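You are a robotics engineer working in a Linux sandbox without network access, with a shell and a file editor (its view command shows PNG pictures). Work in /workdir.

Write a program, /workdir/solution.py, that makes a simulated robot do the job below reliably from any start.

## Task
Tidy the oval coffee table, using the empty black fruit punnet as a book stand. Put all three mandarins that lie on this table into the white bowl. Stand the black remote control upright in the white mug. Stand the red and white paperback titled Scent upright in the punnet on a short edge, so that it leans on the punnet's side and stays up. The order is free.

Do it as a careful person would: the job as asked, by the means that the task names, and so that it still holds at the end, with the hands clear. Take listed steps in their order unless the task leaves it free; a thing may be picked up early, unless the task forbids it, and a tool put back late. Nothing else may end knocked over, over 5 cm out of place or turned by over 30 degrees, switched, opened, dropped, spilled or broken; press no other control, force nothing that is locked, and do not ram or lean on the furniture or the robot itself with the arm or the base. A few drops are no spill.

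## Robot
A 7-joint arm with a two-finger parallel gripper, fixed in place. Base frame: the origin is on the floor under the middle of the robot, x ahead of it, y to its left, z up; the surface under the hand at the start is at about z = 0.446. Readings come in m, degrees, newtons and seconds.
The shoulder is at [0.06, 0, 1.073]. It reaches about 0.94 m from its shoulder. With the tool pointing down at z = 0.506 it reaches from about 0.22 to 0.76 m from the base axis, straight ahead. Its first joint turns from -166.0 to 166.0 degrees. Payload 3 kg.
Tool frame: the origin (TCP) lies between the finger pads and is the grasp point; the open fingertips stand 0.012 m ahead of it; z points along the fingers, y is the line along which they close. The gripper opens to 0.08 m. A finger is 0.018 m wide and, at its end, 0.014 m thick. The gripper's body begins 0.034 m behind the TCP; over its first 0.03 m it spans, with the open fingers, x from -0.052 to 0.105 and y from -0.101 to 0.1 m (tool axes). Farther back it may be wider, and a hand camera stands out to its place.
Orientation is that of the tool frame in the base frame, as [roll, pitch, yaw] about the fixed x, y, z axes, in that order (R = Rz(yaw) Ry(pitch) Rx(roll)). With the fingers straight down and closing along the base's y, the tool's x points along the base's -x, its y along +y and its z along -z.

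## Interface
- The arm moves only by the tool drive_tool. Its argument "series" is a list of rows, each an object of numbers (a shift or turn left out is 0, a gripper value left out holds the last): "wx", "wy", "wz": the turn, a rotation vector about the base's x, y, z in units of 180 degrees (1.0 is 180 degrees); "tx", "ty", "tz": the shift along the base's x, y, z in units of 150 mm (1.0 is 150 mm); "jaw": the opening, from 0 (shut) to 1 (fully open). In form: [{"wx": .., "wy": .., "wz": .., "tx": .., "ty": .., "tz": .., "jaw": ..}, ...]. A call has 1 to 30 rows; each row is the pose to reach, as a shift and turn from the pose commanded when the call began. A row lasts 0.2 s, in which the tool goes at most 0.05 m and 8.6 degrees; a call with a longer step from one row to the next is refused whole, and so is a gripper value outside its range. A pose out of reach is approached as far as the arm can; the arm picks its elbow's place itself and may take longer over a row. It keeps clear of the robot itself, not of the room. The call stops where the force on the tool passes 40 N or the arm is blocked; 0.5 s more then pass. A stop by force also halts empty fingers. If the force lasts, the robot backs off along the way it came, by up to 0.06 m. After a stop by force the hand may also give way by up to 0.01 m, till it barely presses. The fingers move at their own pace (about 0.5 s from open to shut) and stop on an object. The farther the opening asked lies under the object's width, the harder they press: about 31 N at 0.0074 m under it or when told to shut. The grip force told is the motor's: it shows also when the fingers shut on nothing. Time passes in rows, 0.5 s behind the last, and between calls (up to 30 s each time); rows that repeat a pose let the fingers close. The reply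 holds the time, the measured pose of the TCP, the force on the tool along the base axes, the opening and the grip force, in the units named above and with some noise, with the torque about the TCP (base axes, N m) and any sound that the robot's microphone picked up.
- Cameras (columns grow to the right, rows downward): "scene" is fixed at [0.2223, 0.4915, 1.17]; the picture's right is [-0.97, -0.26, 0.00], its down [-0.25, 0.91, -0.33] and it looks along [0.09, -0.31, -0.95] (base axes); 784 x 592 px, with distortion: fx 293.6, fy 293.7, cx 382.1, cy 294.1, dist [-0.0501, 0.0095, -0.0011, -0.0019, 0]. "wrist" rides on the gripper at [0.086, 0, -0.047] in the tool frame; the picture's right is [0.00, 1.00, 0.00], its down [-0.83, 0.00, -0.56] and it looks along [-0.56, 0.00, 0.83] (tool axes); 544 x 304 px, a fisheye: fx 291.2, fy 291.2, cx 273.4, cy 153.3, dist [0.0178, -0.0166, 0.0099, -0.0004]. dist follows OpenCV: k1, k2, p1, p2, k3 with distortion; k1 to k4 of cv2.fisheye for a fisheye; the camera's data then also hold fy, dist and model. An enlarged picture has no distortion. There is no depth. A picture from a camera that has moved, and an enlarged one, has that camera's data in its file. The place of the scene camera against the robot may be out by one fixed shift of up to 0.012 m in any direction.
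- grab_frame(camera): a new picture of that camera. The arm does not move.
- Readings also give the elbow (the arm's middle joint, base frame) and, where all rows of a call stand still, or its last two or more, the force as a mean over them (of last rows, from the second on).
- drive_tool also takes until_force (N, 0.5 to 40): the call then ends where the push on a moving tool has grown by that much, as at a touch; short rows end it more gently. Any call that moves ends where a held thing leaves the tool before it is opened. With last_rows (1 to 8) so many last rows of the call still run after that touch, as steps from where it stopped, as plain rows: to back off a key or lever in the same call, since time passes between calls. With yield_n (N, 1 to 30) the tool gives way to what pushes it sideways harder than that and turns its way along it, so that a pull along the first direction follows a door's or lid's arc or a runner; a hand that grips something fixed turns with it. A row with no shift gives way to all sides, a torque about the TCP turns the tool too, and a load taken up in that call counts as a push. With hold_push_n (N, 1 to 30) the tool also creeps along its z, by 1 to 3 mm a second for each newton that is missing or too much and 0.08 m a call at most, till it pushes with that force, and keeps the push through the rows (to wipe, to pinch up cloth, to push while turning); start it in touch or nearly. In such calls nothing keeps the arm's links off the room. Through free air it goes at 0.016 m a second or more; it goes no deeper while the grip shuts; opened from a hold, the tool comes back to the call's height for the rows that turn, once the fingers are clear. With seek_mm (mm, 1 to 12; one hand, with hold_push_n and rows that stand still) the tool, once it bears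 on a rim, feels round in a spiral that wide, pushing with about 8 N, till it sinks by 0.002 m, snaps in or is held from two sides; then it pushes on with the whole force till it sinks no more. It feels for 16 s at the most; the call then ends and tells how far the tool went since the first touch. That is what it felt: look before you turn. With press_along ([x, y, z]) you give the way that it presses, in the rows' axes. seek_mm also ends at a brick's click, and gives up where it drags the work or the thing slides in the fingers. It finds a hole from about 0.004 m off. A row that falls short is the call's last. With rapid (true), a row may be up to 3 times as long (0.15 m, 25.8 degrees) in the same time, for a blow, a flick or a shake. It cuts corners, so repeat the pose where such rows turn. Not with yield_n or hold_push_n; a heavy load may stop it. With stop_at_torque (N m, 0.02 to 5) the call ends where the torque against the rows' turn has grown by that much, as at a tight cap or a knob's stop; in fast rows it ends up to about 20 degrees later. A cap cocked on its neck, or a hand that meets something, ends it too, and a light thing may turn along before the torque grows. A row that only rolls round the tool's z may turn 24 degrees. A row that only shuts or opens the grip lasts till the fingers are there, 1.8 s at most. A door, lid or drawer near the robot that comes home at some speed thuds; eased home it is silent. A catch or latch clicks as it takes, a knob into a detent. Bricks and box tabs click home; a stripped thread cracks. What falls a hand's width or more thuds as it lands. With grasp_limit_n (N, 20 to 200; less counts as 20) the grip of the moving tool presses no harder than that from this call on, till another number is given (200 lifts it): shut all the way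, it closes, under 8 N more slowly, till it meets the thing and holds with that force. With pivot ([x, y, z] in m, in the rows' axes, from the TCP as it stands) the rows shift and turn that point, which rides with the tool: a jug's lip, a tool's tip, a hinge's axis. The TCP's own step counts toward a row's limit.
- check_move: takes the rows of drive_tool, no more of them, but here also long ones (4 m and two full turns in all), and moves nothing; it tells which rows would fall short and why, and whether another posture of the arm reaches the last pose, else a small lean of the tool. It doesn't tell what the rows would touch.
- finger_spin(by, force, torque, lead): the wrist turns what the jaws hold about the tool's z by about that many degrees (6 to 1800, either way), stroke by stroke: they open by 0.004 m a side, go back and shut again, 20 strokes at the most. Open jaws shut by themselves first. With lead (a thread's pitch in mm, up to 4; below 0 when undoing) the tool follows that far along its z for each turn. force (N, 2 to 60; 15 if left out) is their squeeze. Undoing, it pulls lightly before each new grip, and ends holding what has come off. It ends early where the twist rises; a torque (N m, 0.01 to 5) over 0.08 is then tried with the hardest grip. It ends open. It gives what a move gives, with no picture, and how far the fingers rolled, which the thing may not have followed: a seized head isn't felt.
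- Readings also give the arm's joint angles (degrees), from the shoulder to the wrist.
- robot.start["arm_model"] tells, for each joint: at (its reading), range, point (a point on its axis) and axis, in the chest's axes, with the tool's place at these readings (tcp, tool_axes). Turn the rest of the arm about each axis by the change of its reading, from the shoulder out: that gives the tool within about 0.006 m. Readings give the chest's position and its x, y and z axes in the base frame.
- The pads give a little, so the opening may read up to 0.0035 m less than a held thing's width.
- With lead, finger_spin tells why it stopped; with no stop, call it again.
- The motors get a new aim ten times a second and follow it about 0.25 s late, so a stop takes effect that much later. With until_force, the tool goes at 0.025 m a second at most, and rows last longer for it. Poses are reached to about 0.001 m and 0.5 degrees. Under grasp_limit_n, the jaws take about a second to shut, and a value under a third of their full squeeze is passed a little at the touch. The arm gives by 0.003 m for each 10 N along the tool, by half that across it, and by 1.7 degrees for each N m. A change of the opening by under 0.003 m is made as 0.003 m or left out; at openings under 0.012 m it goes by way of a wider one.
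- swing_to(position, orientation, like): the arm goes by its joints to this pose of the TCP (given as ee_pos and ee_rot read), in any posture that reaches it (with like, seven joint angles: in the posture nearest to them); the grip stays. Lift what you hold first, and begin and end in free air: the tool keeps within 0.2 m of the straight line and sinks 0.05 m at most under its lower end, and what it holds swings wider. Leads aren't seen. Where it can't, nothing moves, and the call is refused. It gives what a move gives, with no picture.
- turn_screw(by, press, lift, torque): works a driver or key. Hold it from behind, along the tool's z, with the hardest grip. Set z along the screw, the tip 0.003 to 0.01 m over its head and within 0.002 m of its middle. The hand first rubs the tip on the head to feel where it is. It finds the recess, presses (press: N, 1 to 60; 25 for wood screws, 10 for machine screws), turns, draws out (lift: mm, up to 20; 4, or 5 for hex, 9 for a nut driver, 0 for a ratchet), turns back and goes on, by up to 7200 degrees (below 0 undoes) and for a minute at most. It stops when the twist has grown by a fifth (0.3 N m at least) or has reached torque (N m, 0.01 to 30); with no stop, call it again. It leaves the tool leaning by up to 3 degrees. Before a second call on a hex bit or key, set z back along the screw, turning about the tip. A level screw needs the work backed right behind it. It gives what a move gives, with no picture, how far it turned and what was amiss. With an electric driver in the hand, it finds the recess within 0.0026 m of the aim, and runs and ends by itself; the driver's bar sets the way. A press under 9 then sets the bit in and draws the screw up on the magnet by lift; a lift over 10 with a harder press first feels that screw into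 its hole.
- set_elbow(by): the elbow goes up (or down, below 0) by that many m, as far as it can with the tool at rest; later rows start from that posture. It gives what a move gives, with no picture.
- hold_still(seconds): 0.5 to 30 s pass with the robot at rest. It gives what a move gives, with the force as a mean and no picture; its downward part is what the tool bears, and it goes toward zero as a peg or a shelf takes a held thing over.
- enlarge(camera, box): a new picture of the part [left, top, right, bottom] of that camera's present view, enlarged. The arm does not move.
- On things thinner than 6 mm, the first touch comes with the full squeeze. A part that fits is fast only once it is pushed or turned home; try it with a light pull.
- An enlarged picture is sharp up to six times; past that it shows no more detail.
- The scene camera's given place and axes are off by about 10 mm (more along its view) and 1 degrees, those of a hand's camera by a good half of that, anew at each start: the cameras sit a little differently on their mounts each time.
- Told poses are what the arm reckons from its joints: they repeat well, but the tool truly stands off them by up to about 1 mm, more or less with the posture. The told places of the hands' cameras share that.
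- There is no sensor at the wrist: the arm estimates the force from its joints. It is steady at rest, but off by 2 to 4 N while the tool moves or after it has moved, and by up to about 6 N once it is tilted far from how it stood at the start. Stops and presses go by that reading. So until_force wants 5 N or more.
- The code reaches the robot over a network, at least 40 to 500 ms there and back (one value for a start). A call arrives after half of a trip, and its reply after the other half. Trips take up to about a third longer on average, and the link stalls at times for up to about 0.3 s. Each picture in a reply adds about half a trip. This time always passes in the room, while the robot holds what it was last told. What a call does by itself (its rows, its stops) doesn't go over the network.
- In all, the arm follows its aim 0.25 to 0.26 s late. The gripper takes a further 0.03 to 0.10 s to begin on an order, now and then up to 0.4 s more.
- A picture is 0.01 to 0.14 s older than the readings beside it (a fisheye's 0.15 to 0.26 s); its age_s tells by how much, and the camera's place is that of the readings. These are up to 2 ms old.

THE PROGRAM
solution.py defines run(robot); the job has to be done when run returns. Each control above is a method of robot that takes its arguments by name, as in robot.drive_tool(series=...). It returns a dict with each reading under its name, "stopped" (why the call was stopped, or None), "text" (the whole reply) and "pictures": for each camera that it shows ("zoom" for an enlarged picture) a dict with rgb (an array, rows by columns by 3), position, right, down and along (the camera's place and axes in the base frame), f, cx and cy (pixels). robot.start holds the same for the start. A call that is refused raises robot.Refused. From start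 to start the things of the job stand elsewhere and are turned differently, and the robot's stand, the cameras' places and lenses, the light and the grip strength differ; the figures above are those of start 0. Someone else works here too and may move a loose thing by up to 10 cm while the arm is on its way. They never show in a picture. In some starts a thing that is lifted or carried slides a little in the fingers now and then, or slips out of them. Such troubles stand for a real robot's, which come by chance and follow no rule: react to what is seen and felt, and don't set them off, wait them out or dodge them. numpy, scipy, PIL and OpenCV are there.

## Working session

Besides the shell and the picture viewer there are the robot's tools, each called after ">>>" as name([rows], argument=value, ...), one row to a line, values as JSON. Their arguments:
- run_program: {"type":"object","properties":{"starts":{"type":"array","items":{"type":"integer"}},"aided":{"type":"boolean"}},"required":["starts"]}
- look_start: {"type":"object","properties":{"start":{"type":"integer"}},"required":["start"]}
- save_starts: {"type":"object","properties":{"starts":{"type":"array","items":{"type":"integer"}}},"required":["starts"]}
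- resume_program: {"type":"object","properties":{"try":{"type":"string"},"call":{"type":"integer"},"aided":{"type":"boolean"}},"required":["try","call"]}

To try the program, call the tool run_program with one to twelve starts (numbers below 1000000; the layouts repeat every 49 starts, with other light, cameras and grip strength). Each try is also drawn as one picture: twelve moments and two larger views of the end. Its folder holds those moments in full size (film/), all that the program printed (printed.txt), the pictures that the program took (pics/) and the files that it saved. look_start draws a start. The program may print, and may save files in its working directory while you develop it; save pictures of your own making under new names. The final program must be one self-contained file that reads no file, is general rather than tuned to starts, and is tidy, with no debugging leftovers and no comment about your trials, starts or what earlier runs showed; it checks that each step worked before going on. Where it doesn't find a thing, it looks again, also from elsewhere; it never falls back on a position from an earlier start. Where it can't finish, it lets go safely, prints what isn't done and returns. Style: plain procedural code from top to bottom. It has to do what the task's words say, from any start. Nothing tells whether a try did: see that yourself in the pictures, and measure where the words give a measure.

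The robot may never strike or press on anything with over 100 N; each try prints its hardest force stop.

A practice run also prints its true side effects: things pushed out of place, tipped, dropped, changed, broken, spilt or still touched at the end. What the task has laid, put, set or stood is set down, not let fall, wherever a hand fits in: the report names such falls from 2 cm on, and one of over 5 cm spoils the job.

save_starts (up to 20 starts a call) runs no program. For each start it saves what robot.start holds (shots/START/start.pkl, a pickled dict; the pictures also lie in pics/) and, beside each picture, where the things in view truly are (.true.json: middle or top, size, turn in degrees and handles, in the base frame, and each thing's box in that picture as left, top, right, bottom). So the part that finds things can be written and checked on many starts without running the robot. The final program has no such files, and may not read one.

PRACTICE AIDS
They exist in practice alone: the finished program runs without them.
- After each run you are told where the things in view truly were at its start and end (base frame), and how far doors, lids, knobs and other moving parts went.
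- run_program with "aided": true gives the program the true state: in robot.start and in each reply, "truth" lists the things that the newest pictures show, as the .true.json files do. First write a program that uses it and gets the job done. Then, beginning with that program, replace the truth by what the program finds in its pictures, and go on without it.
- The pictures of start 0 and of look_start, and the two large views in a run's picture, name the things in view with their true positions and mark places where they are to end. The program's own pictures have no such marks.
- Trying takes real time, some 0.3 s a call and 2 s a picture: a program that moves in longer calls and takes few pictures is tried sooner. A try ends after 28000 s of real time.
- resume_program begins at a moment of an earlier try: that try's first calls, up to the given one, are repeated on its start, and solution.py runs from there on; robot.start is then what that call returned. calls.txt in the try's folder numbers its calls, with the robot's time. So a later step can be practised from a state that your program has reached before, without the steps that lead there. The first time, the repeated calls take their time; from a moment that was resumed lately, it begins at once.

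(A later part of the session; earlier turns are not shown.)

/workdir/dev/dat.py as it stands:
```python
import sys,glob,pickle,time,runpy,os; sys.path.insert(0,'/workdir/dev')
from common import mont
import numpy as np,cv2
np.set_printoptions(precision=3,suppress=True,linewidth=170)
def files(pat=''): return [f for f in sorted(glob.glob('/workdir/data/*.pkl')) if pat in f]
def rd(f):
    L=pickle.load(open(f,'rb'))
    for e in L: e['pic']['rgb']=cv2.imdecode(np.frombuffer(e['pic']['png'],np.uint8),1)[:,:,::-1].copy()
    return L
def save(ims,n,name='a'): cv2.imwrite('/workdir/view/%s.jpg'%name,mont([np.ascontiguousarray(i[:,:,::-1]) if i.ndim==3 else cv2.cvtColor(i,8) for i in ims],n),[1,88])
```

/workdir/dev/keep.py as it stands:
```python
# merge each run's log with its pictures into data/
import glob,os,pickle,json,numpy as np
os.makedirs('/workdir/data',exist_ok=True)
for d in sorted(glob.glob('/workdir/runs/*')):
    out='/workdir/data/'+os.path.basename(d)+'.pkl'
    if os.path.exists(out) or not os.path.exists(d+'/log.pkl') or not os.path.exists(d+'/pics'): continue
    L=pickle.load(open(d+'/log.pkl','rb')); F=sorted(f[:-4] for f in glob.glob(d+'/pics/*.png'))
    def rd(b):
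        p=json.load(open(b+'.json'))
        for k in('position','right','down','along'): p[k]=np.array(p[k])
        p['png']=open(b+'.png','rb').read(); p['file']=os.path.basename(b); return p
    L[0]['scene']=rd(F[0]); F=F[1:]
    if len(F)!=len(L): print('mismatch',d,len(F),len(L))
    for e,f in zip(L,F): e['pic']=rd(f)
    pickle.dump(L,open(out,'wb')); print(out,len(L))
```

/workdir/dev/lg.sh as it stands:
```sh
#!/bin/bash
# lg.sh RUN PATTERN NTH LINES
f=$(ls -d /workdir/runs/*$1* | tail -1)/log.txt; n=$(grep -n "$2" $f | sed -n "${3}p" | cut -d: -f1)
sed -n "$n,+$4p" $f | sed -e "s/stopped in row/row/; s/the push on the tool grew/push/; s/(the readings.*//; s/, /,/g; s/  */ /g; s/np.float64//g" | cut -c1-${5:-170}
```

>>> run_program(starts=[24,37,3], aided=true)

```text
start 24: the program ran to its end; ended at 635 s after 338 calls; force stops 0; side effects: mandarin was let fall 2 cm into its place; picture: runs/028_start24/film.png
truly, at the start (base frame, m): mandarin middle [0.753, 0.339, 0.475], turned 119.0 degrees; rice bowl middle [0.59, 0.466, 0.483], turned 20.0 degrees; mandarin middle [0.569, 0.277, 0.475], turned -113.0 degrees; television remote middle [0.46, 0.341, 0.463], turned 136.0 degrees; mug middle [0.37, 0.492, 0.501], turned -37.0 degrees; paperback middle [0.455, 0.121, 0.463], turned -76.0 degrees; fruit punnet middle [0.194, 0.639, 0.541], turned -121.0 degrees; mandarin middle [0.339, 0.23, 0.475], turned 113.0 degrees; tied tulip bunch middle [0.76, 0.03, 0.672], turned -136.0 degrees; bottle cap middle [0.766, 0.231, 0.763], turned 14.0 degrees; flower vase middle [0.738, 0.019, 0.553], turned -136.0 degrees
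truly, at the end (base frame, m): mandarin middle [0.558, 0.466, 0.508], turned 154.0 degrees; rice bowl middle [0.59, 0.466, 0.483], turned 20.0 degrees; mandarin middle [0.589, 0.447, 0.481], turned -81.0 degrees; television remote middle [0.357, 0.507, 0.543], turned 15.0 degrees; mug middle [0.37, 0.492, 0.501], turned -37.0 degrees; paperback middle [0.352, 0.221, 0.549], turned 161.0 degrees; fruit punnet middle [0.194, 0.639, 0.541], turned -121.0 degrees; mandarin middle [0.591, 0.491, 0.491], turned 99.0 degrees
truly, parts that move: remote channel down button slides from 0 (shut) to 2 (open) mm: -0 at the start, -0 to -0 on the way, -0 at the end; remote channel up button slides from 0 (shut) to 2 (open) mm: -0 at the start, -0 to -0 on the way, -0 at the end; remote volume down button slides from 0 (shut) to 2 (open) mm: -0 at the start, -0 to -0 on the way, -0 at the end; remote volume up button slides from 0 (shut) to 2 (open) mm: -0 at the start, -0 to -0 on the way, -0 at the end; remote power button slides from 0 (shut) to 2 (open) mm: -0 at the start, -0 to -0 on the way, -0 at the end; remote mute button slides from 0 (shut) to 2 (open) mm: -0 at the start, -0 to -0 on the way, -0 at the end
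mand mand rake mand remo book book book Not done: the paperback is not seen standing in the punnet. cpu 115

start 37: the program ran to its end; ended at 391 s after 235 calls; force stops 0; side effects: none; picture: runs/028_start37/film.png
truly, at the start (base frame, m): mandarin middle [0.646, -0.043, 0.479], turned 124.0 degrees; rice bowl middle [0.667, -0.201, 0.487], turned 162.0 degrees; mandarin middle [0.495, -0.106, 0.479], turned 20.0 degrees; television remote middle [0.401, 0.033, 0.468], turned 21.0 degrees; mug middle [0.706, 0.103, 0.505], turned -36.0 degrees; paperback middle [0.477, -0.233, 0.467], turned -180.0 degrees; fruit punnet middle [0.608, 0.335, 0.545], turned -165.0 degrees; mandarin middle [0.551, 0.117, 0.479], turned 105.0 degrees; cake box middle [0.575, 0.316, 0.48], turned -160.0 degrees; remote mute button middle [0.388, 0.096, 0.479], slid to -0.0 (shut 0.0, open 0.002); remote power button middle [0.368, 0.088, 0.479], slid to -0.0 (shut 0.0, open 0.002)
truly, at the end (base frame, m): mandarin middle [0.684, -0.214, 0.487], turned 115.0 degrees; rice bowl middle [0.672, -0.202, 0.487], turned 162.0 degrees; mandarin middle [0.649, -0.194, 0.496], turned 45.0 degrees; television remote middle [0.696, 0.112, 0.547], turned -135.0 degrees; mug middle [0.706, 0.103, 0.505], turned -36.0 degrees; paperback middle [0.624, 0.282, 0.599], turned -74.0 degrees; fruit punnet middle [0.608, 0.332, 0.545], turned -164.0 degrees; mandarin middle [0.69, -0.178, 0.508], turned 27.0 degrees; bottle cap middle [0.74, -0.355, 0.768], turned -30.0 degrees; tied tulip bunch middle [0.597, -0.496, 0.676], turned -180.0 degrees
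truly, parts that move: remote mute button slides from 0 (shut) to 2 (open) mm: -0 at the start, -0 to -0 on the way, -0 at the end; remote power button slides from 0 (shut) to 2 (open) mm: -0 at the start, -0 to -0 on the way, -0 at the end; remote channel down button slides from 0 (shut) to 2 (open) mm: -0 at the start, -0 to -0 on the way, -0 at the end; remote channel up button slides from 0 (shut) to 2 (open) mm: -0 at the start, -0 to -0 on the way, -0 at the end; remote volume down button slides from 0 (shut) to 2 (open) mm: -0 at the start, -0 to -0 on the way, -0 at the end; remote volume up button slides from 0 (shut) to 2 (open) mm: -0 at the start, -0 to -0 on the way, -0 at the end
mand mand mand remo book book The job is done. cpu 76

start 3: the program ran to its end; ended at 637 s after 315 calls; force stops 0; side effects: none; picture: runs/028_start3/film.png
truly, at the start (base frame, m): mandarin middle [0.619, 0.459, 0.465], turned -120.0 degrees; rice bowl middle [0.437, 0.336, 0.473], turned -124.0 degrees; mandarin middle [0.669, 0.332, 0.465], turned -68.0 degrees; television remote middle [0.29, 0.333, 0.454], turned 42.0 degrees; mug middle [0.497, 0.497, 0.491], turned 144.0 degrees; paperback middle [0.432, 0.109, 0.453], turned -137.0 degrees; fruit punnet middle [0.177, 0.577, 0.531], turned -124.0 degrees; mandarin middle [0.295, 0.169, 0.465], turned -132.0 degrees; cake box middle [0.165, 0.542, 0.466], turned -120.0 degrees; remote mute button middle [0.255, 0.388, 0.465], slid to -0.0 (shut 0.0, open 0.002); remote power button middle [0.238, 0.374, 0.465], slid to -0.0 (shut 0.0, open 0.002); remote channel up button middle [0.279, 0.362, 0.465], slid to -0.0 (shut 0.0, open 0.002); remote volume up button middle [0.263,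 0.347, 0.465], slid to -0.0 (shut 0.0, open 0.002); remote channel down button middle [0.295, 0.344, 0.465], slid to -0.0 (shut 0.0, open 0.002); remote volume down button middle [0.279, 0.329, 0.465], slid to -0.0 (shut 0.0, open 0.002)
truly, at the end (base frame, m): mandarin middle [0.416, 0.354, 0.492], turned -68.0 degrees; rice bowl middle [0.437, 0.336, 0.473], turned -122.0 degrees; mandarin middle [0.428, 0.314, 0.478], turned -27.0 degrees; television remote middle [0.51, 0.486, 0.533], turned -165.0 degrees; mug middle [0.497, 0.497, 0.491], turned 144.0 degrees; paperback middle [0.22, 0.543, 0.585], turned -33.0 degrees; fruit punnet middle [0.179, 0.577, 0.531], turned -123.0 degrees; mandarin middle [0.451, 0.348, 0.472], turned -91.0 degrees; bottle cap middle [0.729, 0.142, 0.754], turned 11.0 degrees; tied tulip bunch middle [0.713, -0.058, 0.662], turned -139.0 degrees
truly, parts that move: remote mute button slides from 0 (shut) to 2 (open) mm: -0 at the start, -0 to -0 on the way, -0 at the end; remote power button slides from 0 (shut) to 2 (open) mm: -0 at the start, -0 to -0 on the way, -0 at the end; remote channel up button slides from 0 (shut) to 2 (open) mm: -0 at the start, -0 to -0 on the way, -0 at the end; remote volume up button slides from 0 (shut) to 2 (open) mm: -0 at the start, -0 to -0 on the way, -0 at the end; remote channel down button slides from 0 (shut) to 2 (open) mm: -0 at the start, -0 to -0 on the way, -0 at the end; remote volume down button slides from 0 (shut) to 2 (open) mm: -0 at the start, -0 to -0 on the way, -0 at the end
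mand mand mand hook mand remo remo book book The job is done. cpu 100
```

```bash
cd /workdir && python dev/keep.py; grep -v '^   #' runs/028_start24/log.txt | grep -v "find \(box\|bottle\|vase\)" | cut -c1-150 | tail -75
```

```text
/workdir/data/028_start24.pkl 63
/workdir/data/028_start3.pkl 60
/workdir/data/028_start37.pkl 47
  = find mandarin 1 views [26, 27, 28] True 0.91 [0.662 0.363 0.455] err [-0.6  1.7  0.8]
  = find mandarin 2 views [26, 27, 28] True 0.86 [0.59  0.493 0.472] err [-1.5  2.4  1.3]
  = find mandarin 3 views [26, 27, 28] True 0.86 [0.587 0.448 0.465] err [-1.3  0.6  3.6]
 TRY mandarin_to_bowl mandarin 1
  = find mandarin 1 views [29] True 0.88 [0.662 0.362 0.455] err [-0.9  0.8  0.8]
  ~ mandarin 1 mandarin_ways ('(508, 0.0)', 'c2.39 slack 0.00 room 0.079 gap 0.007')
  = find bowl views [30] True 0.98 [0.591 0.467 0.455] err [ 1.2  0.9 -0. ]
  = find bowl views [31] True 0.98 [0.591 0.467 0.455] err [1.  0.8 0. ]
  ~ bowl bowl_ways ('(180, np.int64(508))', 'c6.29 slack 0.23 room 0.086 gap 0.025')
  = still bowl view 32 0.47 [ 1.2  1.  -0. ]
STEP mandarin_to_bowl mandarin 1 cpu 3
  = find punnet views [33, 34, 35] True 0.82 [0.192 0.642 0.497] err [-1.6  2.7  0. ] 179.6
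  = find book views [33, 34, 35] True 0.78 [0.455 0.121 0.455] err [ 0.1 -0.3  0. ] -0.3
  = find bowl views [33, 34, 35] True 0.92 [0.589 0.467 0.455] err [-1.3  0.6 -0. ]
  = find mug views [33, 34, 35] True 0.94 [0.358 0.502 0.455] err [ 0.5  0.2 -0. ] 4.5
  = find remote views [33, 34, 35] True 0.51 [0.461 0.342 0.455] err [0.3 0.4 0. ] 0.4
  = find mandarin 1 views [33, 34, 35] True 0.69 [0.556 0.467 0.487] err [-2.   0.9 -0.3]
  = find mandarin 2 views [33, 34, 35] True 0.74 [0.588 0.448 0.463] err [-1.   0.9  2.8]
  = find mandarin 3 views [33, 34, 35] True 0.73 [0.59  0.493 0.471] err [-1.1  1.5  0.9]
 TRY remote_to_mug remote
  = find remote views [36] True 0.64 [0.46  0.34  0.455] err [-0.5 -2.   0. ] 0.5
  ~ remote remote_ways ('(1, 80)', 'c1.29 slack 0.28 room 0.067 gap 0.031')
  = find mug views [37] False 0.00  
  = find mug views [38] True 0.96 [0.358 0.502 0.455] err [ 0.1  1.1 -0. ] -2.1
  = find mug views [39] False 0.00  
  = find mug views [40] True 0.98 [0.358 0.502 0.455] err [ 0.4  0.9 -0. ] -0.7
  ~ mug mug_ways ('285', 'c0.89 slack 0.30 room 0.024 gap 0.032')
  = still mug view 41 0.02 [ 0.5 -5.4  0. ]
STEP remote_to_mug remote cpu 3
  = find punnet views [42, 43, 44] True 0.83 [0.192 0.641 0.497] err [-1.6  2.4  0. ] 179.7
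  = find book views [42, 43, 44] True 0.79 [0.455 0.121 0.455] err [-0.1 -0.3 -0. ] -0.5
  = find bowl views [42, 43, 44] True 0.91 [0.588 0.466 0.455] err [-1.5  0.3  0. ]
  = find mug views [42, 43, 44] True 0.73 [0.358 0.501 0.455] err [ 0.4 -0.3  0. ] 4.0
  = find mandarin 1 views [42, 43, 44] True 0.71 [0.557 0.467 0.487] err [-1.   1.3 -0.3]
  = find mandarin 2 views [42, 43, 44] True 0.74 [0.587 0.448 0.463] err [-1.7  0.9  2.8]
  = find mandarin 3 views [42, 43, 44] True 0.73 [0.59  0.493 0.47 ] err [-1.1  1.7 -0. ]
 TRY book_to_punnet book
  = find book views [45] True 0.64 [0.457 0.121 0.455] err [1.6 0.4 0. ] -0.6
  ~ book shove_ways ('(3.141592653589793, 0, 0)', 'c0.80 slack 0.29 room 0.028 gap 0.032')
STEP book_to_punnet book cpu 11
  = find punnet views [46, 47, 48] True 0.86 [0.192 0.642 0.497] err [-1.7  2.5  0. ] -180.0
  = find book views [46, 47, 48] True 0.79 [0.375 0.147 0.455] err [ 0.5 -0.3  0. ] -0.1
  = find bowl views [46, 47, 48] True 0.92 [0.589 0.466 0.455] err [-1.5  0.5  0. ]
  = find mug views [46, 47, 48] True 0.74 [0.358 0.501 0.455] err [ 0.6 -0.5 -0. ] 5.0
  = find mandarin 1 views [46, 47, 48] True 0.69 [0.556 0.467 0.484] err [-1.5  1.  -3.6]
  = find mandarin 2 views [46, 47, 48] True 0.74 [0.587 0.448 0.463] err [-1.8  0.5  2.8]
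  = find mandarin 3 views [46, 47, 48] True 0.74 [0.59  0.493 0.471] err [-1.3  1.6  0. ]
 TRY book_to_punnet book
  = find book views [49] True 0.61 [0.374 0.147 0.455] err [-0.3 -0.   0. ] 0.2
  ~ book shove_ways ('(3.141592653589793, 0, 0)', 'c0.01 slack 0.31 room 0.087 gap 0.050')
STEP book_to_punnet book cpu 13
  = find punnet views [50, 51, 52] True 0.86 [0.192 0.642 0.497] err [-1.7  2.7  0. ] 179.9
  = find book views [50, 51, 52] True 0.79 [0.384 0.106 0.455] err [ 0.3  0.2 -0. ] 0.0
  = find bowl views [50, 51, 52] True 0.93 [0.589 0.467 0.455] err [-1.4  0.7 -0. ]
  = find mug views [50, 51, 52] True 0.75 [0.358 0.501 0.455] err [ 0.5 -0.2  0. ] 4.0
  = find mandarin 1 views [50, 51, 52] True 0.69 [0.557 0.468 0.483] err [-1.1  2.  -4.2]
  = find mandarin 2 views [50, 51, 52] True 0.73 [0.588 0.448 0.463] err [-1.4  1.   2.7]
  = find mandarin 3 views [50, 51, 52] True 0.74 [0.59  0.493 0.471] err [-1.4  1.7  0.5]
 TRY book_to_punnet book
  = find book views [53] True 0.77 [0.386 0.106 0.455] err [ 1.9  0.4 -0. ] -0.2
  ~ book scoop_ways ('((-1, -1, (-0.046), -14), (0.3490658503988659))', 'c2.52 slack 0.18 room 0.050 gap 0.042')
STEP book_to_punnet book cpu 3
  = find punnet views [54, 55, 56] True 0.85 [0.193 0.642 0.497] err [-1.5  2.5  0. ] 179.8
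  = find book views [54, 55, 56] False 0.15  
  = find upright book views [54, 55, 56] False 0.26  
  = find bowl views [54, 55, 56] True 0.92 [0.589 0.466 0.455] err [-1.3  0.5  0. ]
  = find mug views [54, 55, 56] True 0.72 [0.358 0.501 0.455] err [ 0.7 -0.5  0. ] 4.6
  = find mandarin 1 views [54, 55, 56] True 0.70 [0.557 0.467 0.488] err [-1.5  1.1  0.8]
  = find mandarin 2 views [54, 55, 56] True 0.74 [0.588 0.448 0.463] err [-1.2  1.3  2.4]
  = find mandarin 3 views [54, 55, 56] True 0.73 [0.59  0.493 0.471] err [-1.3  1.5  0.7]
  = find book views [57, 58, 59] False 0.22  
  = find upright book views [57, 58, 59] False 0.27  
  = find book views [60, 61, 62] False 0.15  
  = find upright book views [60, 61, 62] False 0.21  
Not done: the paperback is not seen standing in the punnet.
```

View /workdir/runs/028_start24/film.png

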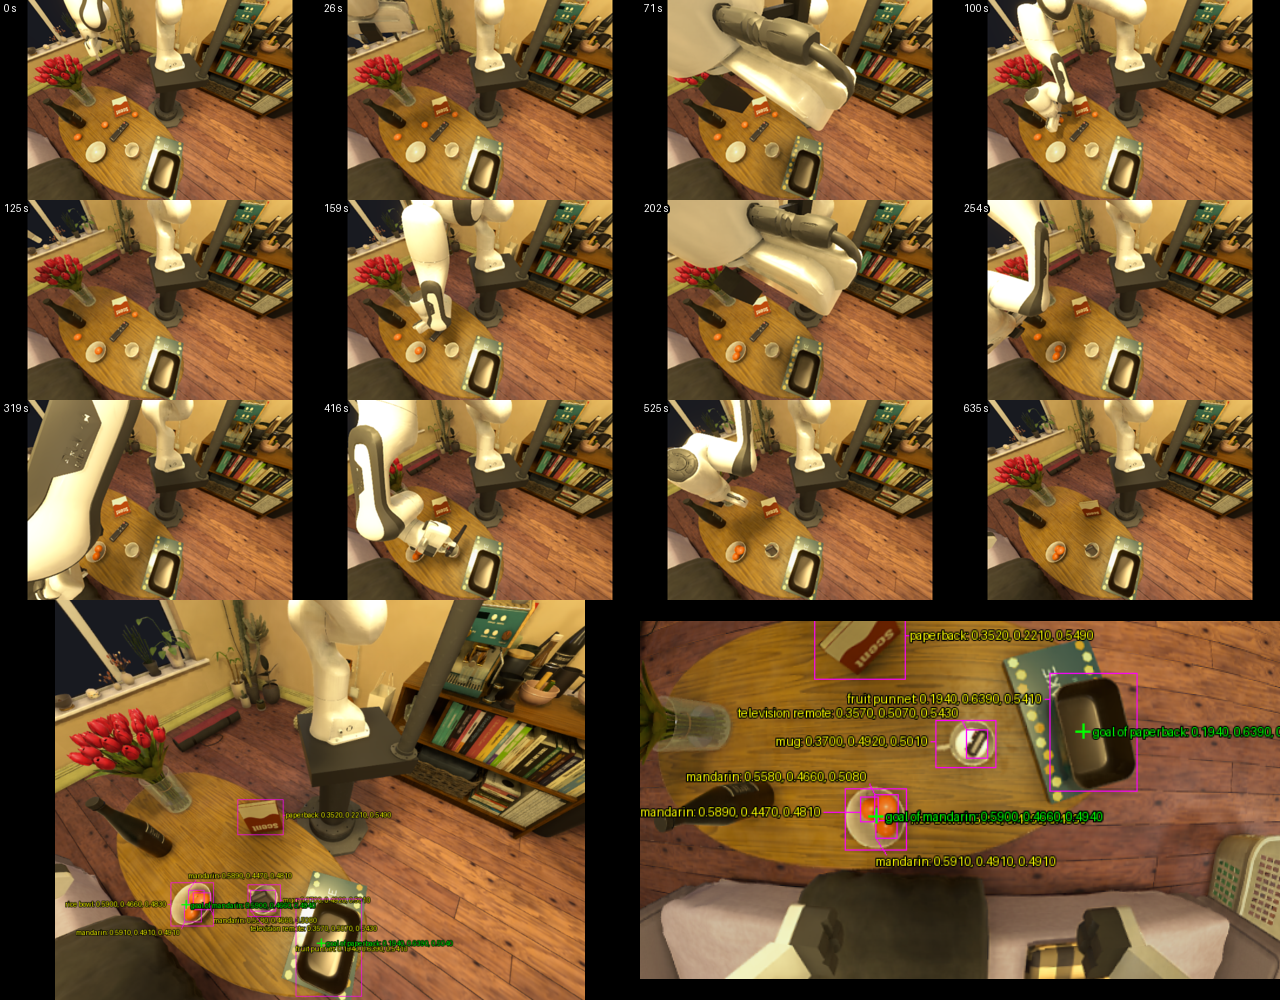

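```bash
cd /workdir && bash dev/lg.sh 028_start24 "scoop_ways" 1 16 220; for s in 37 3; do grep -v '^   #' runs/028_start$s/log.txt | grep -v "views \[[0-9]*, "; grep "upright" runs/028_start$s/log.txt; done | cut -c1-150
```

```text
 ~ book scoop_ways ('((-1,-1,(-0.046),-14),(0.3490658503988659))','c2.52 slack 0.18 room 0.050 gap 0.042')
 #302 drive 574.8 6 [0.3572,-0.0206,0.4696] F [-0.3,-3.2,-1.6] o 0.0546 q [-23,86,-6,100,70,73,-99] 
 #303 drive 577.5 10 8 [0.3581,0.0289,0.4696] F [-0.3,-2.6,-3.4] o 0.0546 q [-20,86,-2,104,74,69,-100] 
 #304 drive 580.6 12 [0.3574,0.037,0.528] F [-0.8,-4.0,-4.3] o 0.0224 q [-20,75,-2,115,75,68,-102] 
 #305 drive 582.0 2 [0.3573,0.037,0.5277] F [-0.8,-4.3,-2.8] o 0.016 q [-20,76,-2,115,75,68,-102] 
 #306 drive 586.7 20 [0.3618,0.2217,0.7079] F [-0.5,0.3,-1.2] o 0.0 q [24,42,21,127,134,-19,-95] STOP row 20: the held thing left the tool; the commanded pose is now the measured one
STEP book_to_punnet book cpu 3
 #307 drive 588.2 2 [0.3619,0.2217,0.7079] F [0.0,-0.3,-0.4] o 0.0798 q [23,42,21,127,134,-19,-95] 
 #308 swing 590.3 0 [0.5693,0.3714,0.8135] F [-0.1,-2.6,-2.7] o 0.0798 q [24,34,13,115,86,18,-69] 
 #309 swing 592.3 0 [0.5847,0.3862,0.9394] F [-0.2,-1.2,-1.4] o 0.0798 q [26,27,3,104,40,55,-45] 
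 #310 swing 594.4 0 [0.5938,0.1892,1.0581] F [-1.2,1.6,0.4] o 0.0798 q [28,19,-7,92,-7,93,-21] 
 #313 swing 597.5 0 [0.4269,0.3641,1.0583] F [-1.3,2.5,1.0] o 0.0798 q [41,12,4,103,0,92,2] 
 #316 swing 600.6 0 [0.2368,0.5016,1.053] F [-0.1,2.0,1.3] o 0.0798 q [58,11,10,105,7,85,23] 
 = find punnet views [54,55,56] True 0.85 [0.193 0.642 0.497] err [-1.5 2.5 0. ] 179.8
 = find box views [54,55,56] True 0.45 [0.183 0.605 0.455] 
 = find book views [54,55,56] False 0.15 
 = find upright book views [54,55,56] False 0.26 
 TRY mandarin_to_bowl mandarin 2
  = find mandarin 2 views [11] True 0.98 [ 0.647 -0.044  0.459] err [ 1.5 -0.8  1. ]
  ~ mandarin 2 mandarin_ways ('(483, 0.0)', 'c0.00 slack 0.29 room 0.079 gap 0.037')
  = find bowl views [12] True 0.96 [ 0.668 -0.202  0.46 ] err [ 1.2 -1.5  0. ]
  ~ bowl bowl_ways ('(315, np.int64(485))', 'c3.83 slack 0.22 room 0.079 gap 0.037')
  = still bowl view 13 0.43 [ 1.2 -0.5 -0. ]
STEP mandarin_to_bowl mandarin 2 cpu 4
 TRY mandarin_to_bowl mandarin 2
  = find mandarin 2 views [17] True 0.99 [ 0.497 -0.107  0.459] err [ 1.8 -1.   1. ]
  ~ mandarin 2 mandarin_ways ('(506, 0.0)', 'c0.00 slack 0.38 room 0.088 gap 0.026')
  = find bowl views [18] True 0.98 [ 0.672 -0.204  0.46 ] err [ 2.7 -0.2  0. ]
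  ~ bowl bowl_ways ('(165, np.int64(2))', 'c5.60 slack 0.33 room 0.087 gap 0.047')
  = still bowl view 19 0.45 [ 0.6 -0.6  0. ]
STEP mandarin_to_bowl mandarin 2 cpu 4
 TRY mandarin_to_bowl mandarin 1
  = find mandarin 1 views [23] True 0.94 [0.55  0.117 0.459] err [-1.  -0.3  1. ]
  ~ mandarin 1 mandarin_ways ('(184, 0.0)', 'c0.00 slack 0.36 room 0.067 gap 0.036')
  = find bowl views [24] True 0.98 [ 0.67  -0.202  0.46 ] err [0.8 1.7 0. ]
  ~ bowl bowl_ways ('(45, np.int64(116))', 'c5.95 slack 0.25 room 0.065 gap 0.050')
  = still bowl view 25 0.64 [ 1.3  1.8 -0. ]
STEP mandarin_to_bowl mandarin 1 cpu 2
 TRY remote_to_mug remote
  = find remote views [29] True 0.87 [0.401 0.034 0.459] err [-0.1  0.6  0. ] 0.4
  ~ remote remote_ways ('(1, 42)', 'c0.73 slack 0.38 room 0.065 gap 0.018')
  = find mug views [30] False 0.17  
  = find mug views [31] True 0.97 [0.696 0.112 0.459] err [ 2.1 -0.3 -0. ] 2.2
  ~ mug mug_ways ('135', 'c0.00 slack 0.22 room 0.068 gap 0.032')
  = still mug view 32 0.33 [-2.5  3.5 -0. ]
STEP remote_to_mug remote cpu 2
 TRY book_to_punnet book
  = find book views [36] False 0.39  
  = find book views [37] True 0.69 [ 0.477 -0.234  0.459] err [-0.3 -0.8 -0. ] 0.1
  ~ book shove_ways ('(3.141592653589793, -15, 0.016)', 'c1.83 slack 0.17 room 0.072 gap 0.014')
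STEP book_to_punnet book cpu 9
 TRY book_to_punnet book
  = find book views [41] True 0.69 [ 0.377 -0.267  0.459] err [ 0.8 -1.2 -0. ] 0.4
  ~ book scoop_ways ('((-1, -1, 0, 14), (0.4886921905584123))', 'c2.61 slack 0.23 room 0.041 gap 0.045')
  = find punnet views [42] True 0.77 [0.609 0.336 0.502] err [0.8 1.2 0. ] -178.7
  ~ punnet punnet_ways ('(-1.5707963267948966, 3.141592653589793)', 'c-0.45 slack 0.66 room 0.085 gap 0.052')
  = still punnet view 43 0.73 [ 0.   0.6 -0. ]
STEP book_to_punnet book cpu 3
The job is done.
  = find upright book views [44, 45, 46] True 0.88 [0.629 0.269 0.502] err [  5.4 -13.2  42. ]
 TRY mandarin_to_bowl mandarin 1
  = find mandarin 1 views [11] True 0.95 [0.295 0.169 0.446] err [ 0.3 -0.4  1.1]
  ~ mandarin 1 mandarin_ways ('(437, 0.0)', 'c0.18 slack 0.22 room 0.053 gap 0.042')
  = find bowl views [12] True 0.98 [0.439 0.336 0.446] err [ 1.6  0.5 -0. ]
  ~ bowl bowl_ways ('(15, np.int64(485))', 'c3.84 slack 0.29 room 0.068 gap 0.039')
  = still bowl view 13 0.37 [1.  1.8 0. ]
STEP mandarin_to_bowl mandarin 1 cpu 4
 TRY mandarin_to_bowl mandarin 2
  ~ mandarin 2 mandarin_ways None
 TRY mandarin_to_bowl mandarin 3
  = find mandarin 3 views [17] True 0.48 [0.668 0.357 0.446] err [-0.8 25.5  1.1]
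  ~ mandarin 3 mandarin_ways None
STEP mandarin_to_bowl mandarin 3 cpu 3
 TRY mandarin_to_bowl mandarin 2
  ~ mandarin 2 mandarin_ways None
 TRY mandarin_to_bowl mandarin 3
  = find mandarin 3 views [21] True 0.65 [0.668 0.332 0.446] err [-1.1 -0.1  1.1]
  ~ mandarin 3 mandarin_ways ('(2, 0.0)', 'c1.21 slack 0.00 room 0.078 gap 0.027')
  = find bowl views [22] True 0.98 [0.438 0.336 0.446] err [ 0.4  0.5 -0. ]
  ~ bowl bowl_ways ('(240, np.int64(5))', 'c6.13 slack 0.41 room 0.091 gap 0.054')
  = still bowl view 23 0.43 [ 0.  -0.6  0. ]
STEP mandarin_to_bowl mandarin 3 cpu 6
 TRY mandarin_to_bowl mandarin 3
  ~ mandarin 3 mandarin_ways None
 TRY hook_mandarin mandarin 3
  = find mandarin 3 views [27] True 0.96 [0.619 0.457 0.446] err [-0.1 -1.7  1.1]
  ~ mandarin 3 hook_ways ('(30, 12, 1, 45)', 'c-0.55 slack 0.00 room 0.042 gap 0.030')
STEP hook_mandarin mandarin 3 cpu 0
 TRY mandarin_to_bowl mandarin 3
  = find mandarin 3 views [31] True 0.93 [0.595 0.407 0.446] err [-1.3 -1.3  1.1]
  ~ mandarin 3 mandarin_ways ('(92, 0.0)', 'c1.50 slack 0.01 room 0.062 gap 0.016')
  = find bowl views [32] True 0.97 [0.437 0.336 0.446] err [-1.3 -0.2  0. ]
  ~ bowl bowl_ways ('(135, np.int64(162))', 'c6.05 slack 0.37 room 0.076 gap 0.040')
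  = still bowl view 33 0.60 [-1.3  1.6 -0. ]
STEP mandarin_to_bowl mandarin 3 cpu 3
 TRY remote_to_mug remote
  = find remote views [37] True 0.70 [0.288 0.333 0.446] err [-2.1  0.3 -0. ] 0.1
  ~ remote remote_ways ('(1, 80)', 'c2.44 slack 0.34 room 0.042 gap 0.012')
  = find mug views [38] False 0.00  
  = find mug views [39] True 0.94 [0.508 0.489 0.446] err [-1.5  0.9  0. ] -0.1
  ~ mug mug_ways ('285', 'c0.80 slack 0.21 room 0.029 gap 0.025')
STEP remote_to_mug remote cpu 2
 TRY remote_to_mug remote
  = find remote views [43] True 0.58 [0.241 0.328 0.446] err [-5.7  5.8  0. ] 179.8
  ~ remote remote_ways ('(1, 80)', 'c2.81 slack 0.32 room 0.050 gap 0.002')
  = find mug views [44] False 0.00  
  = find mug views [45] True 0.95 [0.508 0.489 0.446] err [-1.1  1.1 -0. ] -1.7
  ~ mug mug_ways ('285', 'c0.78 slack 0.21 room 0.029 gap 0.025')
  = still mug view 46 0.05 [ 1.6 -5.5 -0. ]
STEP remote_to_mug remote cpu 2
 TRY book_to_punnet book
  = find book views [50] True 0.74 [0.432 0.106 0.446] err [-0.2 -2.8  0. ] 0.0
  ~ book shove_ways ('(0, -15, 0.016)', 'c2.18 slack 0.29 room 0.076 gap 0.005')
STEP book_to_punnet book cpu 9
 TRY book_to_punnet book
  = find book views [54] True 0.75 [0.377 0.012 0.446] err [ 1.3 -1.4 -0. ] -0.5
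  ~ book scoop_ways ('((-1, -1, (-0.046), 0), (0.3490658503988659))', 'c3.57 slack 0.01 room 0.039 gap 0.051')
  = find punnet views [55] True 0.77 [0.178 0.578 0.488] err [0.7 0.9 0. ] -179.4
  ~ punnet punnet_ways ('(-1.5707963267948966, 3.141592653589793)', 'c-0.47 slack 0.68 room 0.080 gap 0.159')
  = still punnet view 56 0.64 [ 1.2  1.2 -0. ]
STEP book_to_punnet book cpu 3
The job is done.
  = find upright book views [57, 58, 59] True 0.88 [0.233 0.534 0.488] err [13.2 -8.8 42. ]
```

```bash
cd /workdir && grep -l "left the tool" runs/*/log.txt; grep -B3 "left the tool" runs/*/log.txt | cut -c1-170; bash dev/lg.sh 028_start3/ "mug_ways" 1 16 200; ls runs | cut -d_ -f1 | uniq -c | tr '\n' ' '
```

```text
runs/020_start216/log.txt
runs/023_start216/log.txt
runs/023_start319/log.txt
runs/023_start446/log.txt
runs/023_start598/log.txt
runs/028_start24/log.txt
runs/028_start3/log.txt
runs/020_start216/log.txt-   #85 drive 121.1 4  [0.3972, 0.4328, 0.5078] F [0.4, -1.0, 0.3] o 0.066 q [52, 74, 0, 99, 0, 8, 15]  
runs/020_start216/log.txt-   #86 drive 123.3 8 8 [0.3968, 0.4324, 0.4679] F [0.4, -0.2, 1.7] o 0.066 q [52, 80, 0, 92, 0, 8, 15]  
runs/020_start216/log.txt-   #87 drive 125.0 2  [0.3972, 0.4329, 0.4682] F [1.1, -1.0, 2.2] o 0.0422 q [52, 80, 0, 91, 0, 8, 15]  
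runs/020_start216/log.txt:   #88 drive 126.5 5  [0.3968, 0.4325, 0.5481] F [1.3, 1.4, 1.3] o 0.0007 q [52, 67, 0, 105, 0, 8, 15]  STOP stopped in row 5: the held thing le
--
runs/023_start216/log.txt-   #107 drive 151.9 4  [0.1136, 0.4173, 0.5076] F [2.3, 2.0, 1.0] o 0.066 q [85, 71, 8, 112, 69, -8, -64]  
runs/023_start216/log.txt-   #108 drive 154.1 8 8 [0.1129, 0.4169, 0.468] F [0.4, 0.4, 2.4] o 0.066 q [84, 78, 8, 106, 67, -9, -63]  
runs/023_start216/log.txt-   #109 drive 155.7 2  [0.1129, 0.4169, 0.4681] F [0.4, 0.3, 2.4] o 0.0414 q [84, 78, 8, 106, 67, -9, -63]  
runs/023_start216/log.txt:   #110 drive 157.4 5  [0.1133, 0.4168, 0.5481] F [0.4, -1.8, -0.3] o 0.0344 q [86, 64, 8, 118, 71, -7, -65]  STOP stopped in row 5: the held th
--
runs/023_start319/log.txt-   #108 drive 163.6 4  [0.6572, 0.1878, 0.5151] F [2.1, 1.2, 1.0] o 0.0664 q [27, 82, -2, 81, 64, -1, 95]  
runs/023_start319/log.txt-   #109 drive 165.8 8 8 [0.6683, 0.1919, 0.4759] F [1.9, -1.0, 1.4] o 0.0664 q [30, 91, -7, 70, 62, 3, 103]  
runs/023_start319/log.txt-   #110 drive 168.1 2  [0.6683, 0.1915, 0.4758] F [1.9, -0.9, 1.4] o 0.0444 q [30, 91, -7, 70, 62, 3, 103]  
runs/023_start319/log.txt:   #111 drive 170.6 5  [0.6504, 0.1858, 0.5529] F [0.4, 1.7, 0.2] o 0.0058 q [26, 74, -1, 89, 66, -2, 93]  STOP stopped in row 5: the held thing
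--
runs/023_start446/log.txt-   #57 drive 93.9 8 8 [0.4594, 0.3243, 0.4696] F [-1.1, -0.2, -0.1] o 0.0659 q [40, 78, 0, 99, 4, 3, 42]  
runs/023_start446/log.txt-   #58 drive 96.3 2  [0.459, 0.3241, 0.4692] F [-1.4, -0.7, -0.6] o 0.0421 q [40, 78, 0, 99, 4, 3, 42]  
runs/023_start446/log.txt-   #59 drive 98.2 5  [0.4589, 0.3236, 0.5494] F [-1.8, -0.7, -1.7] o 0.0421 q [39, 64, 0, 112, 0, 3, 44]  
runs/023_start446/log.txt:   #60 swing 101.2 0  [0.5737, 0.3318, 0.5856] F [0.2, 0.4, -0.3] o 0.0288 q [33, 65, 0, 99, -1, 10, 20] like [28, 66, 0, 90, 0, 14, 0] STOP the
--
runs/023_start598/log.txt-   #99 drive 151.9 4  [0.7258, 0.0797, 0.5137] F [-1.7, 1.0, 2.0] o 0.0676 q [21, 88, -18, 63, 33, 33, -90]  
runs/023_start598/log.txt-   #100 drive 154.3 8 8 [0.7248, 0.0791, 0.473] F [-0.8, 0.4, 1.4] o 0.0676 q [18, 98, -18, 51, 31, 35, -87]  
runs/023_start598/log.txt-   #101 drive 156.1 2  [0.7249, 0.0791, 0.4731] F [-0.7, 0.5, 1.6] o 0.0433 q [18, 98, -18, 51, 31, 35, -87]  
runs/023_start598/log.txt:   #102 drive 158.1 5  [0.7256, 0.0794, 0.5271] F [-1.6, 1.4, 0.7] o 0.0085 q [21, 86, -18, 66, 34, 33, -92]  STOP stopped in row 4: the held th
--
runs/028_start24/log.txt-   #303 drive 577.5 10 8 [0.3581, 0.0289, 0.4696] F [-0.3, -2.6, -3.4] o 0.0546 q [-20, 86, -2, 104, 74, 69, -100]  
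runs/028_start24/log.txt-   #304 drive 580.6 12  [0.3574, 0.037, 0.528] F [-0.8, -4.0, -4.3] o 0.0224 q [-20, 75, -2, 115, 75, 68, -102]  
runs/028_start24/log.txt-   #305 drive 582.0 2  [0.3573, 0.037, 0.5277] F [-0.8, -4.3, -2.8] o 0.016 q [-20, 76, -2, 115, 75, 68, -102]  
runs/028_start24/log.txt:   #306 drive 586.7 20  [0.3618, 0.2217, 0.7079] F [-0.5, 0.3, -1.2] o 0.0 q [24, 42, 21, 127, 134, -19, -95]  STOP stopped in row 20: the held t
--
runs/028_start3/log.txt-   #177 drive 363.4 7 8 [0.2579, 0.3667, 0.4608] F [-0.6, 0.1, -0.2] o 0.0659 q [42, 78, 11, 103, -92, 21, 4]  
runs/028_start3/log.txt-   #178 drive 364.9 2  [0.2578, 0.3666, 0.4609] F [-0.7, -0.2, -0.2] o 0.0437 q [42, 78, 11, 103, -92, 21, 5]  
runs/028_start3/log.txt-   #179 drive 366.8 5  [0.2573, 0.3667, 0.5213] F [-0.8, -0.1, -0.8] o 0.0437 q [41, 68, 12, 113, -91, 21, 4]  
runs/028_start3/log.txt:   #180 swing 368.8 0  [0.257, 0.3658, 0.5818] F [-1.1, 0.8, 0.1] o 0.0 q [39, 58, 14, 122, -87, 22, 1]  STOP the held thing left the tool; the co
      1 004       1 005       1 006       1 007       1 008       1 009       1 010       1 011       1 012       1 013       1 014       4 015       1 016       1 017       4 018       4 019       6 020       1 021       1 022      12 023       1 024       1 025       2 026      12 027       3 028 grep: /workdir/runs/028_start3/solution.py/log.txt: Not a directory
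sed: -e expression #1, char 1: unknown command: ','
```

```bash
cd /workdir && cat > dev/t.py <<'EOF'
exec(open('/workdir/dev/see.py').read())
L=rd(files('028_start24')[0])
save([L[i]['pic']['rgb'] for i in (54,55,56,57,58,59,60,61,62,41,40,32)],3)
EOF
python dev/t.py
```

```text
(no output)
```

View /workdir/view/a.jpg

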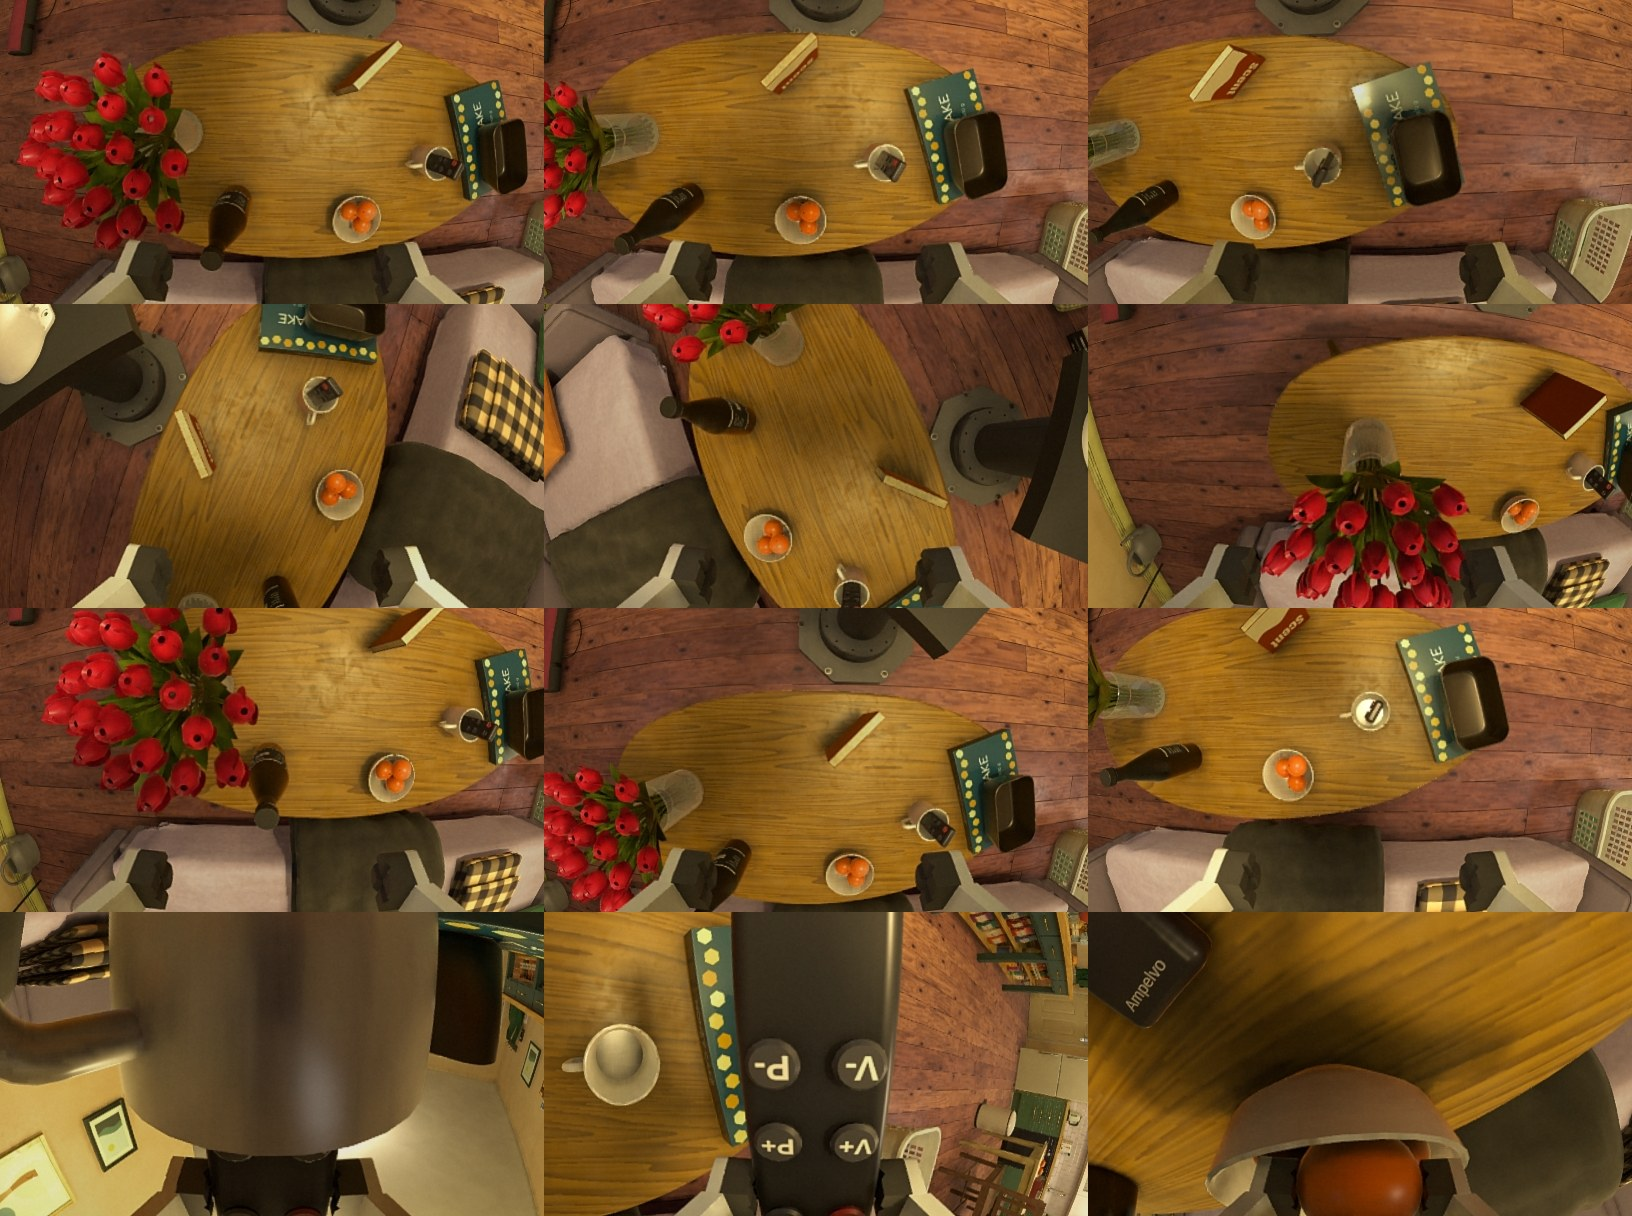

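```bash
cd /workdir && cat > dev/t.py <<'EOF'
exec(open('/workdir/dev/see.py').read())
L=rd(files('028_start3.')[0])
save([L[i]['pic']['rgb'] for i in (17,21,41,43,37,56)],3)
print([x for x in L[43]['truth'] if 'remote' in x['name']])
EOF
python dev/t.py; sed -i 's#ls -d /workdir/runs/\*$1\*#ls -d /workdir/runs/*$1#' dev/lg.sh; for s in 24 37; do bash dev/lg.sh 028_start$s "mug_ways" 1 5 200; done;  bash dev/lg.sh 028_start3 "mug_ways" 2 5 200; grep "find remote" runs/028_start3/log.txt | tail -4
```

```text
[{'name': 'television remote', 'centre': [0.247, 0.322, 0.458], 'size': [0.044, 0.165, 0.017], 'yaw': -143.0, 'tilt': 180, 'foot_top_z': [0.449, 0.466]}]
 ~ mug mug_ways ('285','c0.89 slack 0.30 room 0.024 gap 0.032')
 #230 drive 426.7 1 [0.3602,0.4958,0.7082] F [-0.4,-1.3,-4.8] o 0.0436 q [10,63,32,114,98,51,-177] 
 #231 drive 432.3 23 8 [0.3596,0.4966,0.5968] F [0.6,-2.3,-1.3] o 0.0436 q [15,80,27,98,94,54,-178] STOP row 23: the force on the tool changed by as much as was asked; the commanded pose now lie
 #232 drive 433.6 1 5.5 [0.36,0.495,0.597] F [0.4,-2.7,-1.6] o 0.0436 q [15,80,27,98,93,54,-178] STOP row 1: the force on the tool changed by as much as was asked; the commanded pose now lies
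 = still mug view 41 0.02 [ 0.5 -5.4 0. ]
 #235 drive 436.5 2 [0.36,0.495,0.597] F [0.4,-2.7,-2.3] o 0.0636 q [15,80,27,98,93,54,-178] 
 ~ mug mug_ways ('135','c0.00 slack 0.22 room 0.068 gap 0.032')
 #152 drive 251.0 1 [0.6901,0.1175,0.7122] F [0.4,2.9,-2.5] o 0.044 q [61,68,-46,111,-2,6,88] 
 #153 drive 256.2 23 8 [0.69,0.1177,0.5992] F [0.5,3.4,-1.1] o 0.044 q [58,84,-42,97,2,5,94] 
 #154 drive 259.0 15 5.5 [0.6896,0.1182,0.5936] F [-0.2,2.7,0.6] o 0.044 q [57,85,-42,97,2,5,94] STOP row 11: the force on the tool changed by as much as was asked; the commanded pose now lie
 = still mug view 32 0.33 [-2.5 3.5 -0. ]
 #157 drive 261.5 2 [0.6896,0.1182,0.5936] F [-0.2,2.9,0.1] o 0.064 q [57,85,-42,96,2,5,94] 
 ~ mug mug_ways ('285','c0.78 slack 0.21 room 0.029 gap 0.025')
 #230 drive 461.2 1 [0.5105,0.4822,0.6976] F [1.7,2.8,2.0] o 0.044 q [27,65,5,92,98,71,-157] 
 #231 drive 466.7 23 8 [0.5103,0.4824,0.5857] F [1.1,2.6,3.7] o 0.044 q [28,84,6,72,96,71,-158] 
 #232 drive 468.4 15 5.5 [0.5109,0.4827,0.5856] F [1.2,2.8,3.3] o 0.044 q [28,85,6,72,96,70,-157] STOP row 4: the force on the tool changed by as much as was asked; the commanded pose now lies
 = still mug view 46 0.05 [ 1.6 -5.5 -0. ]
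 #235 drive 471.9 2 [0.51,0.4823,0.5855] F [1.6,2.8,3.3] o 0.064 q [28,84,6,73,96,70,-157] 
  = find remote views [34, 35, 36] True 0.62 [0.29  0.333 0.446] err [-0.3  0.3 -0. ] -0.4
  = find remote views [37] True 0.70 [0.288 0.333 0.446] err [-2.1  0.3 -0. ] 0.1
  = find remote views [40, 41, 42] True 0.58 [0.246 0.323 0.446] err [-0.6  0.9  0. ] 179.8
  = find remote views [43] True 0.58 [0.241 0.328 0.446] err [-5.7  5.8  0. ] 179.8
```

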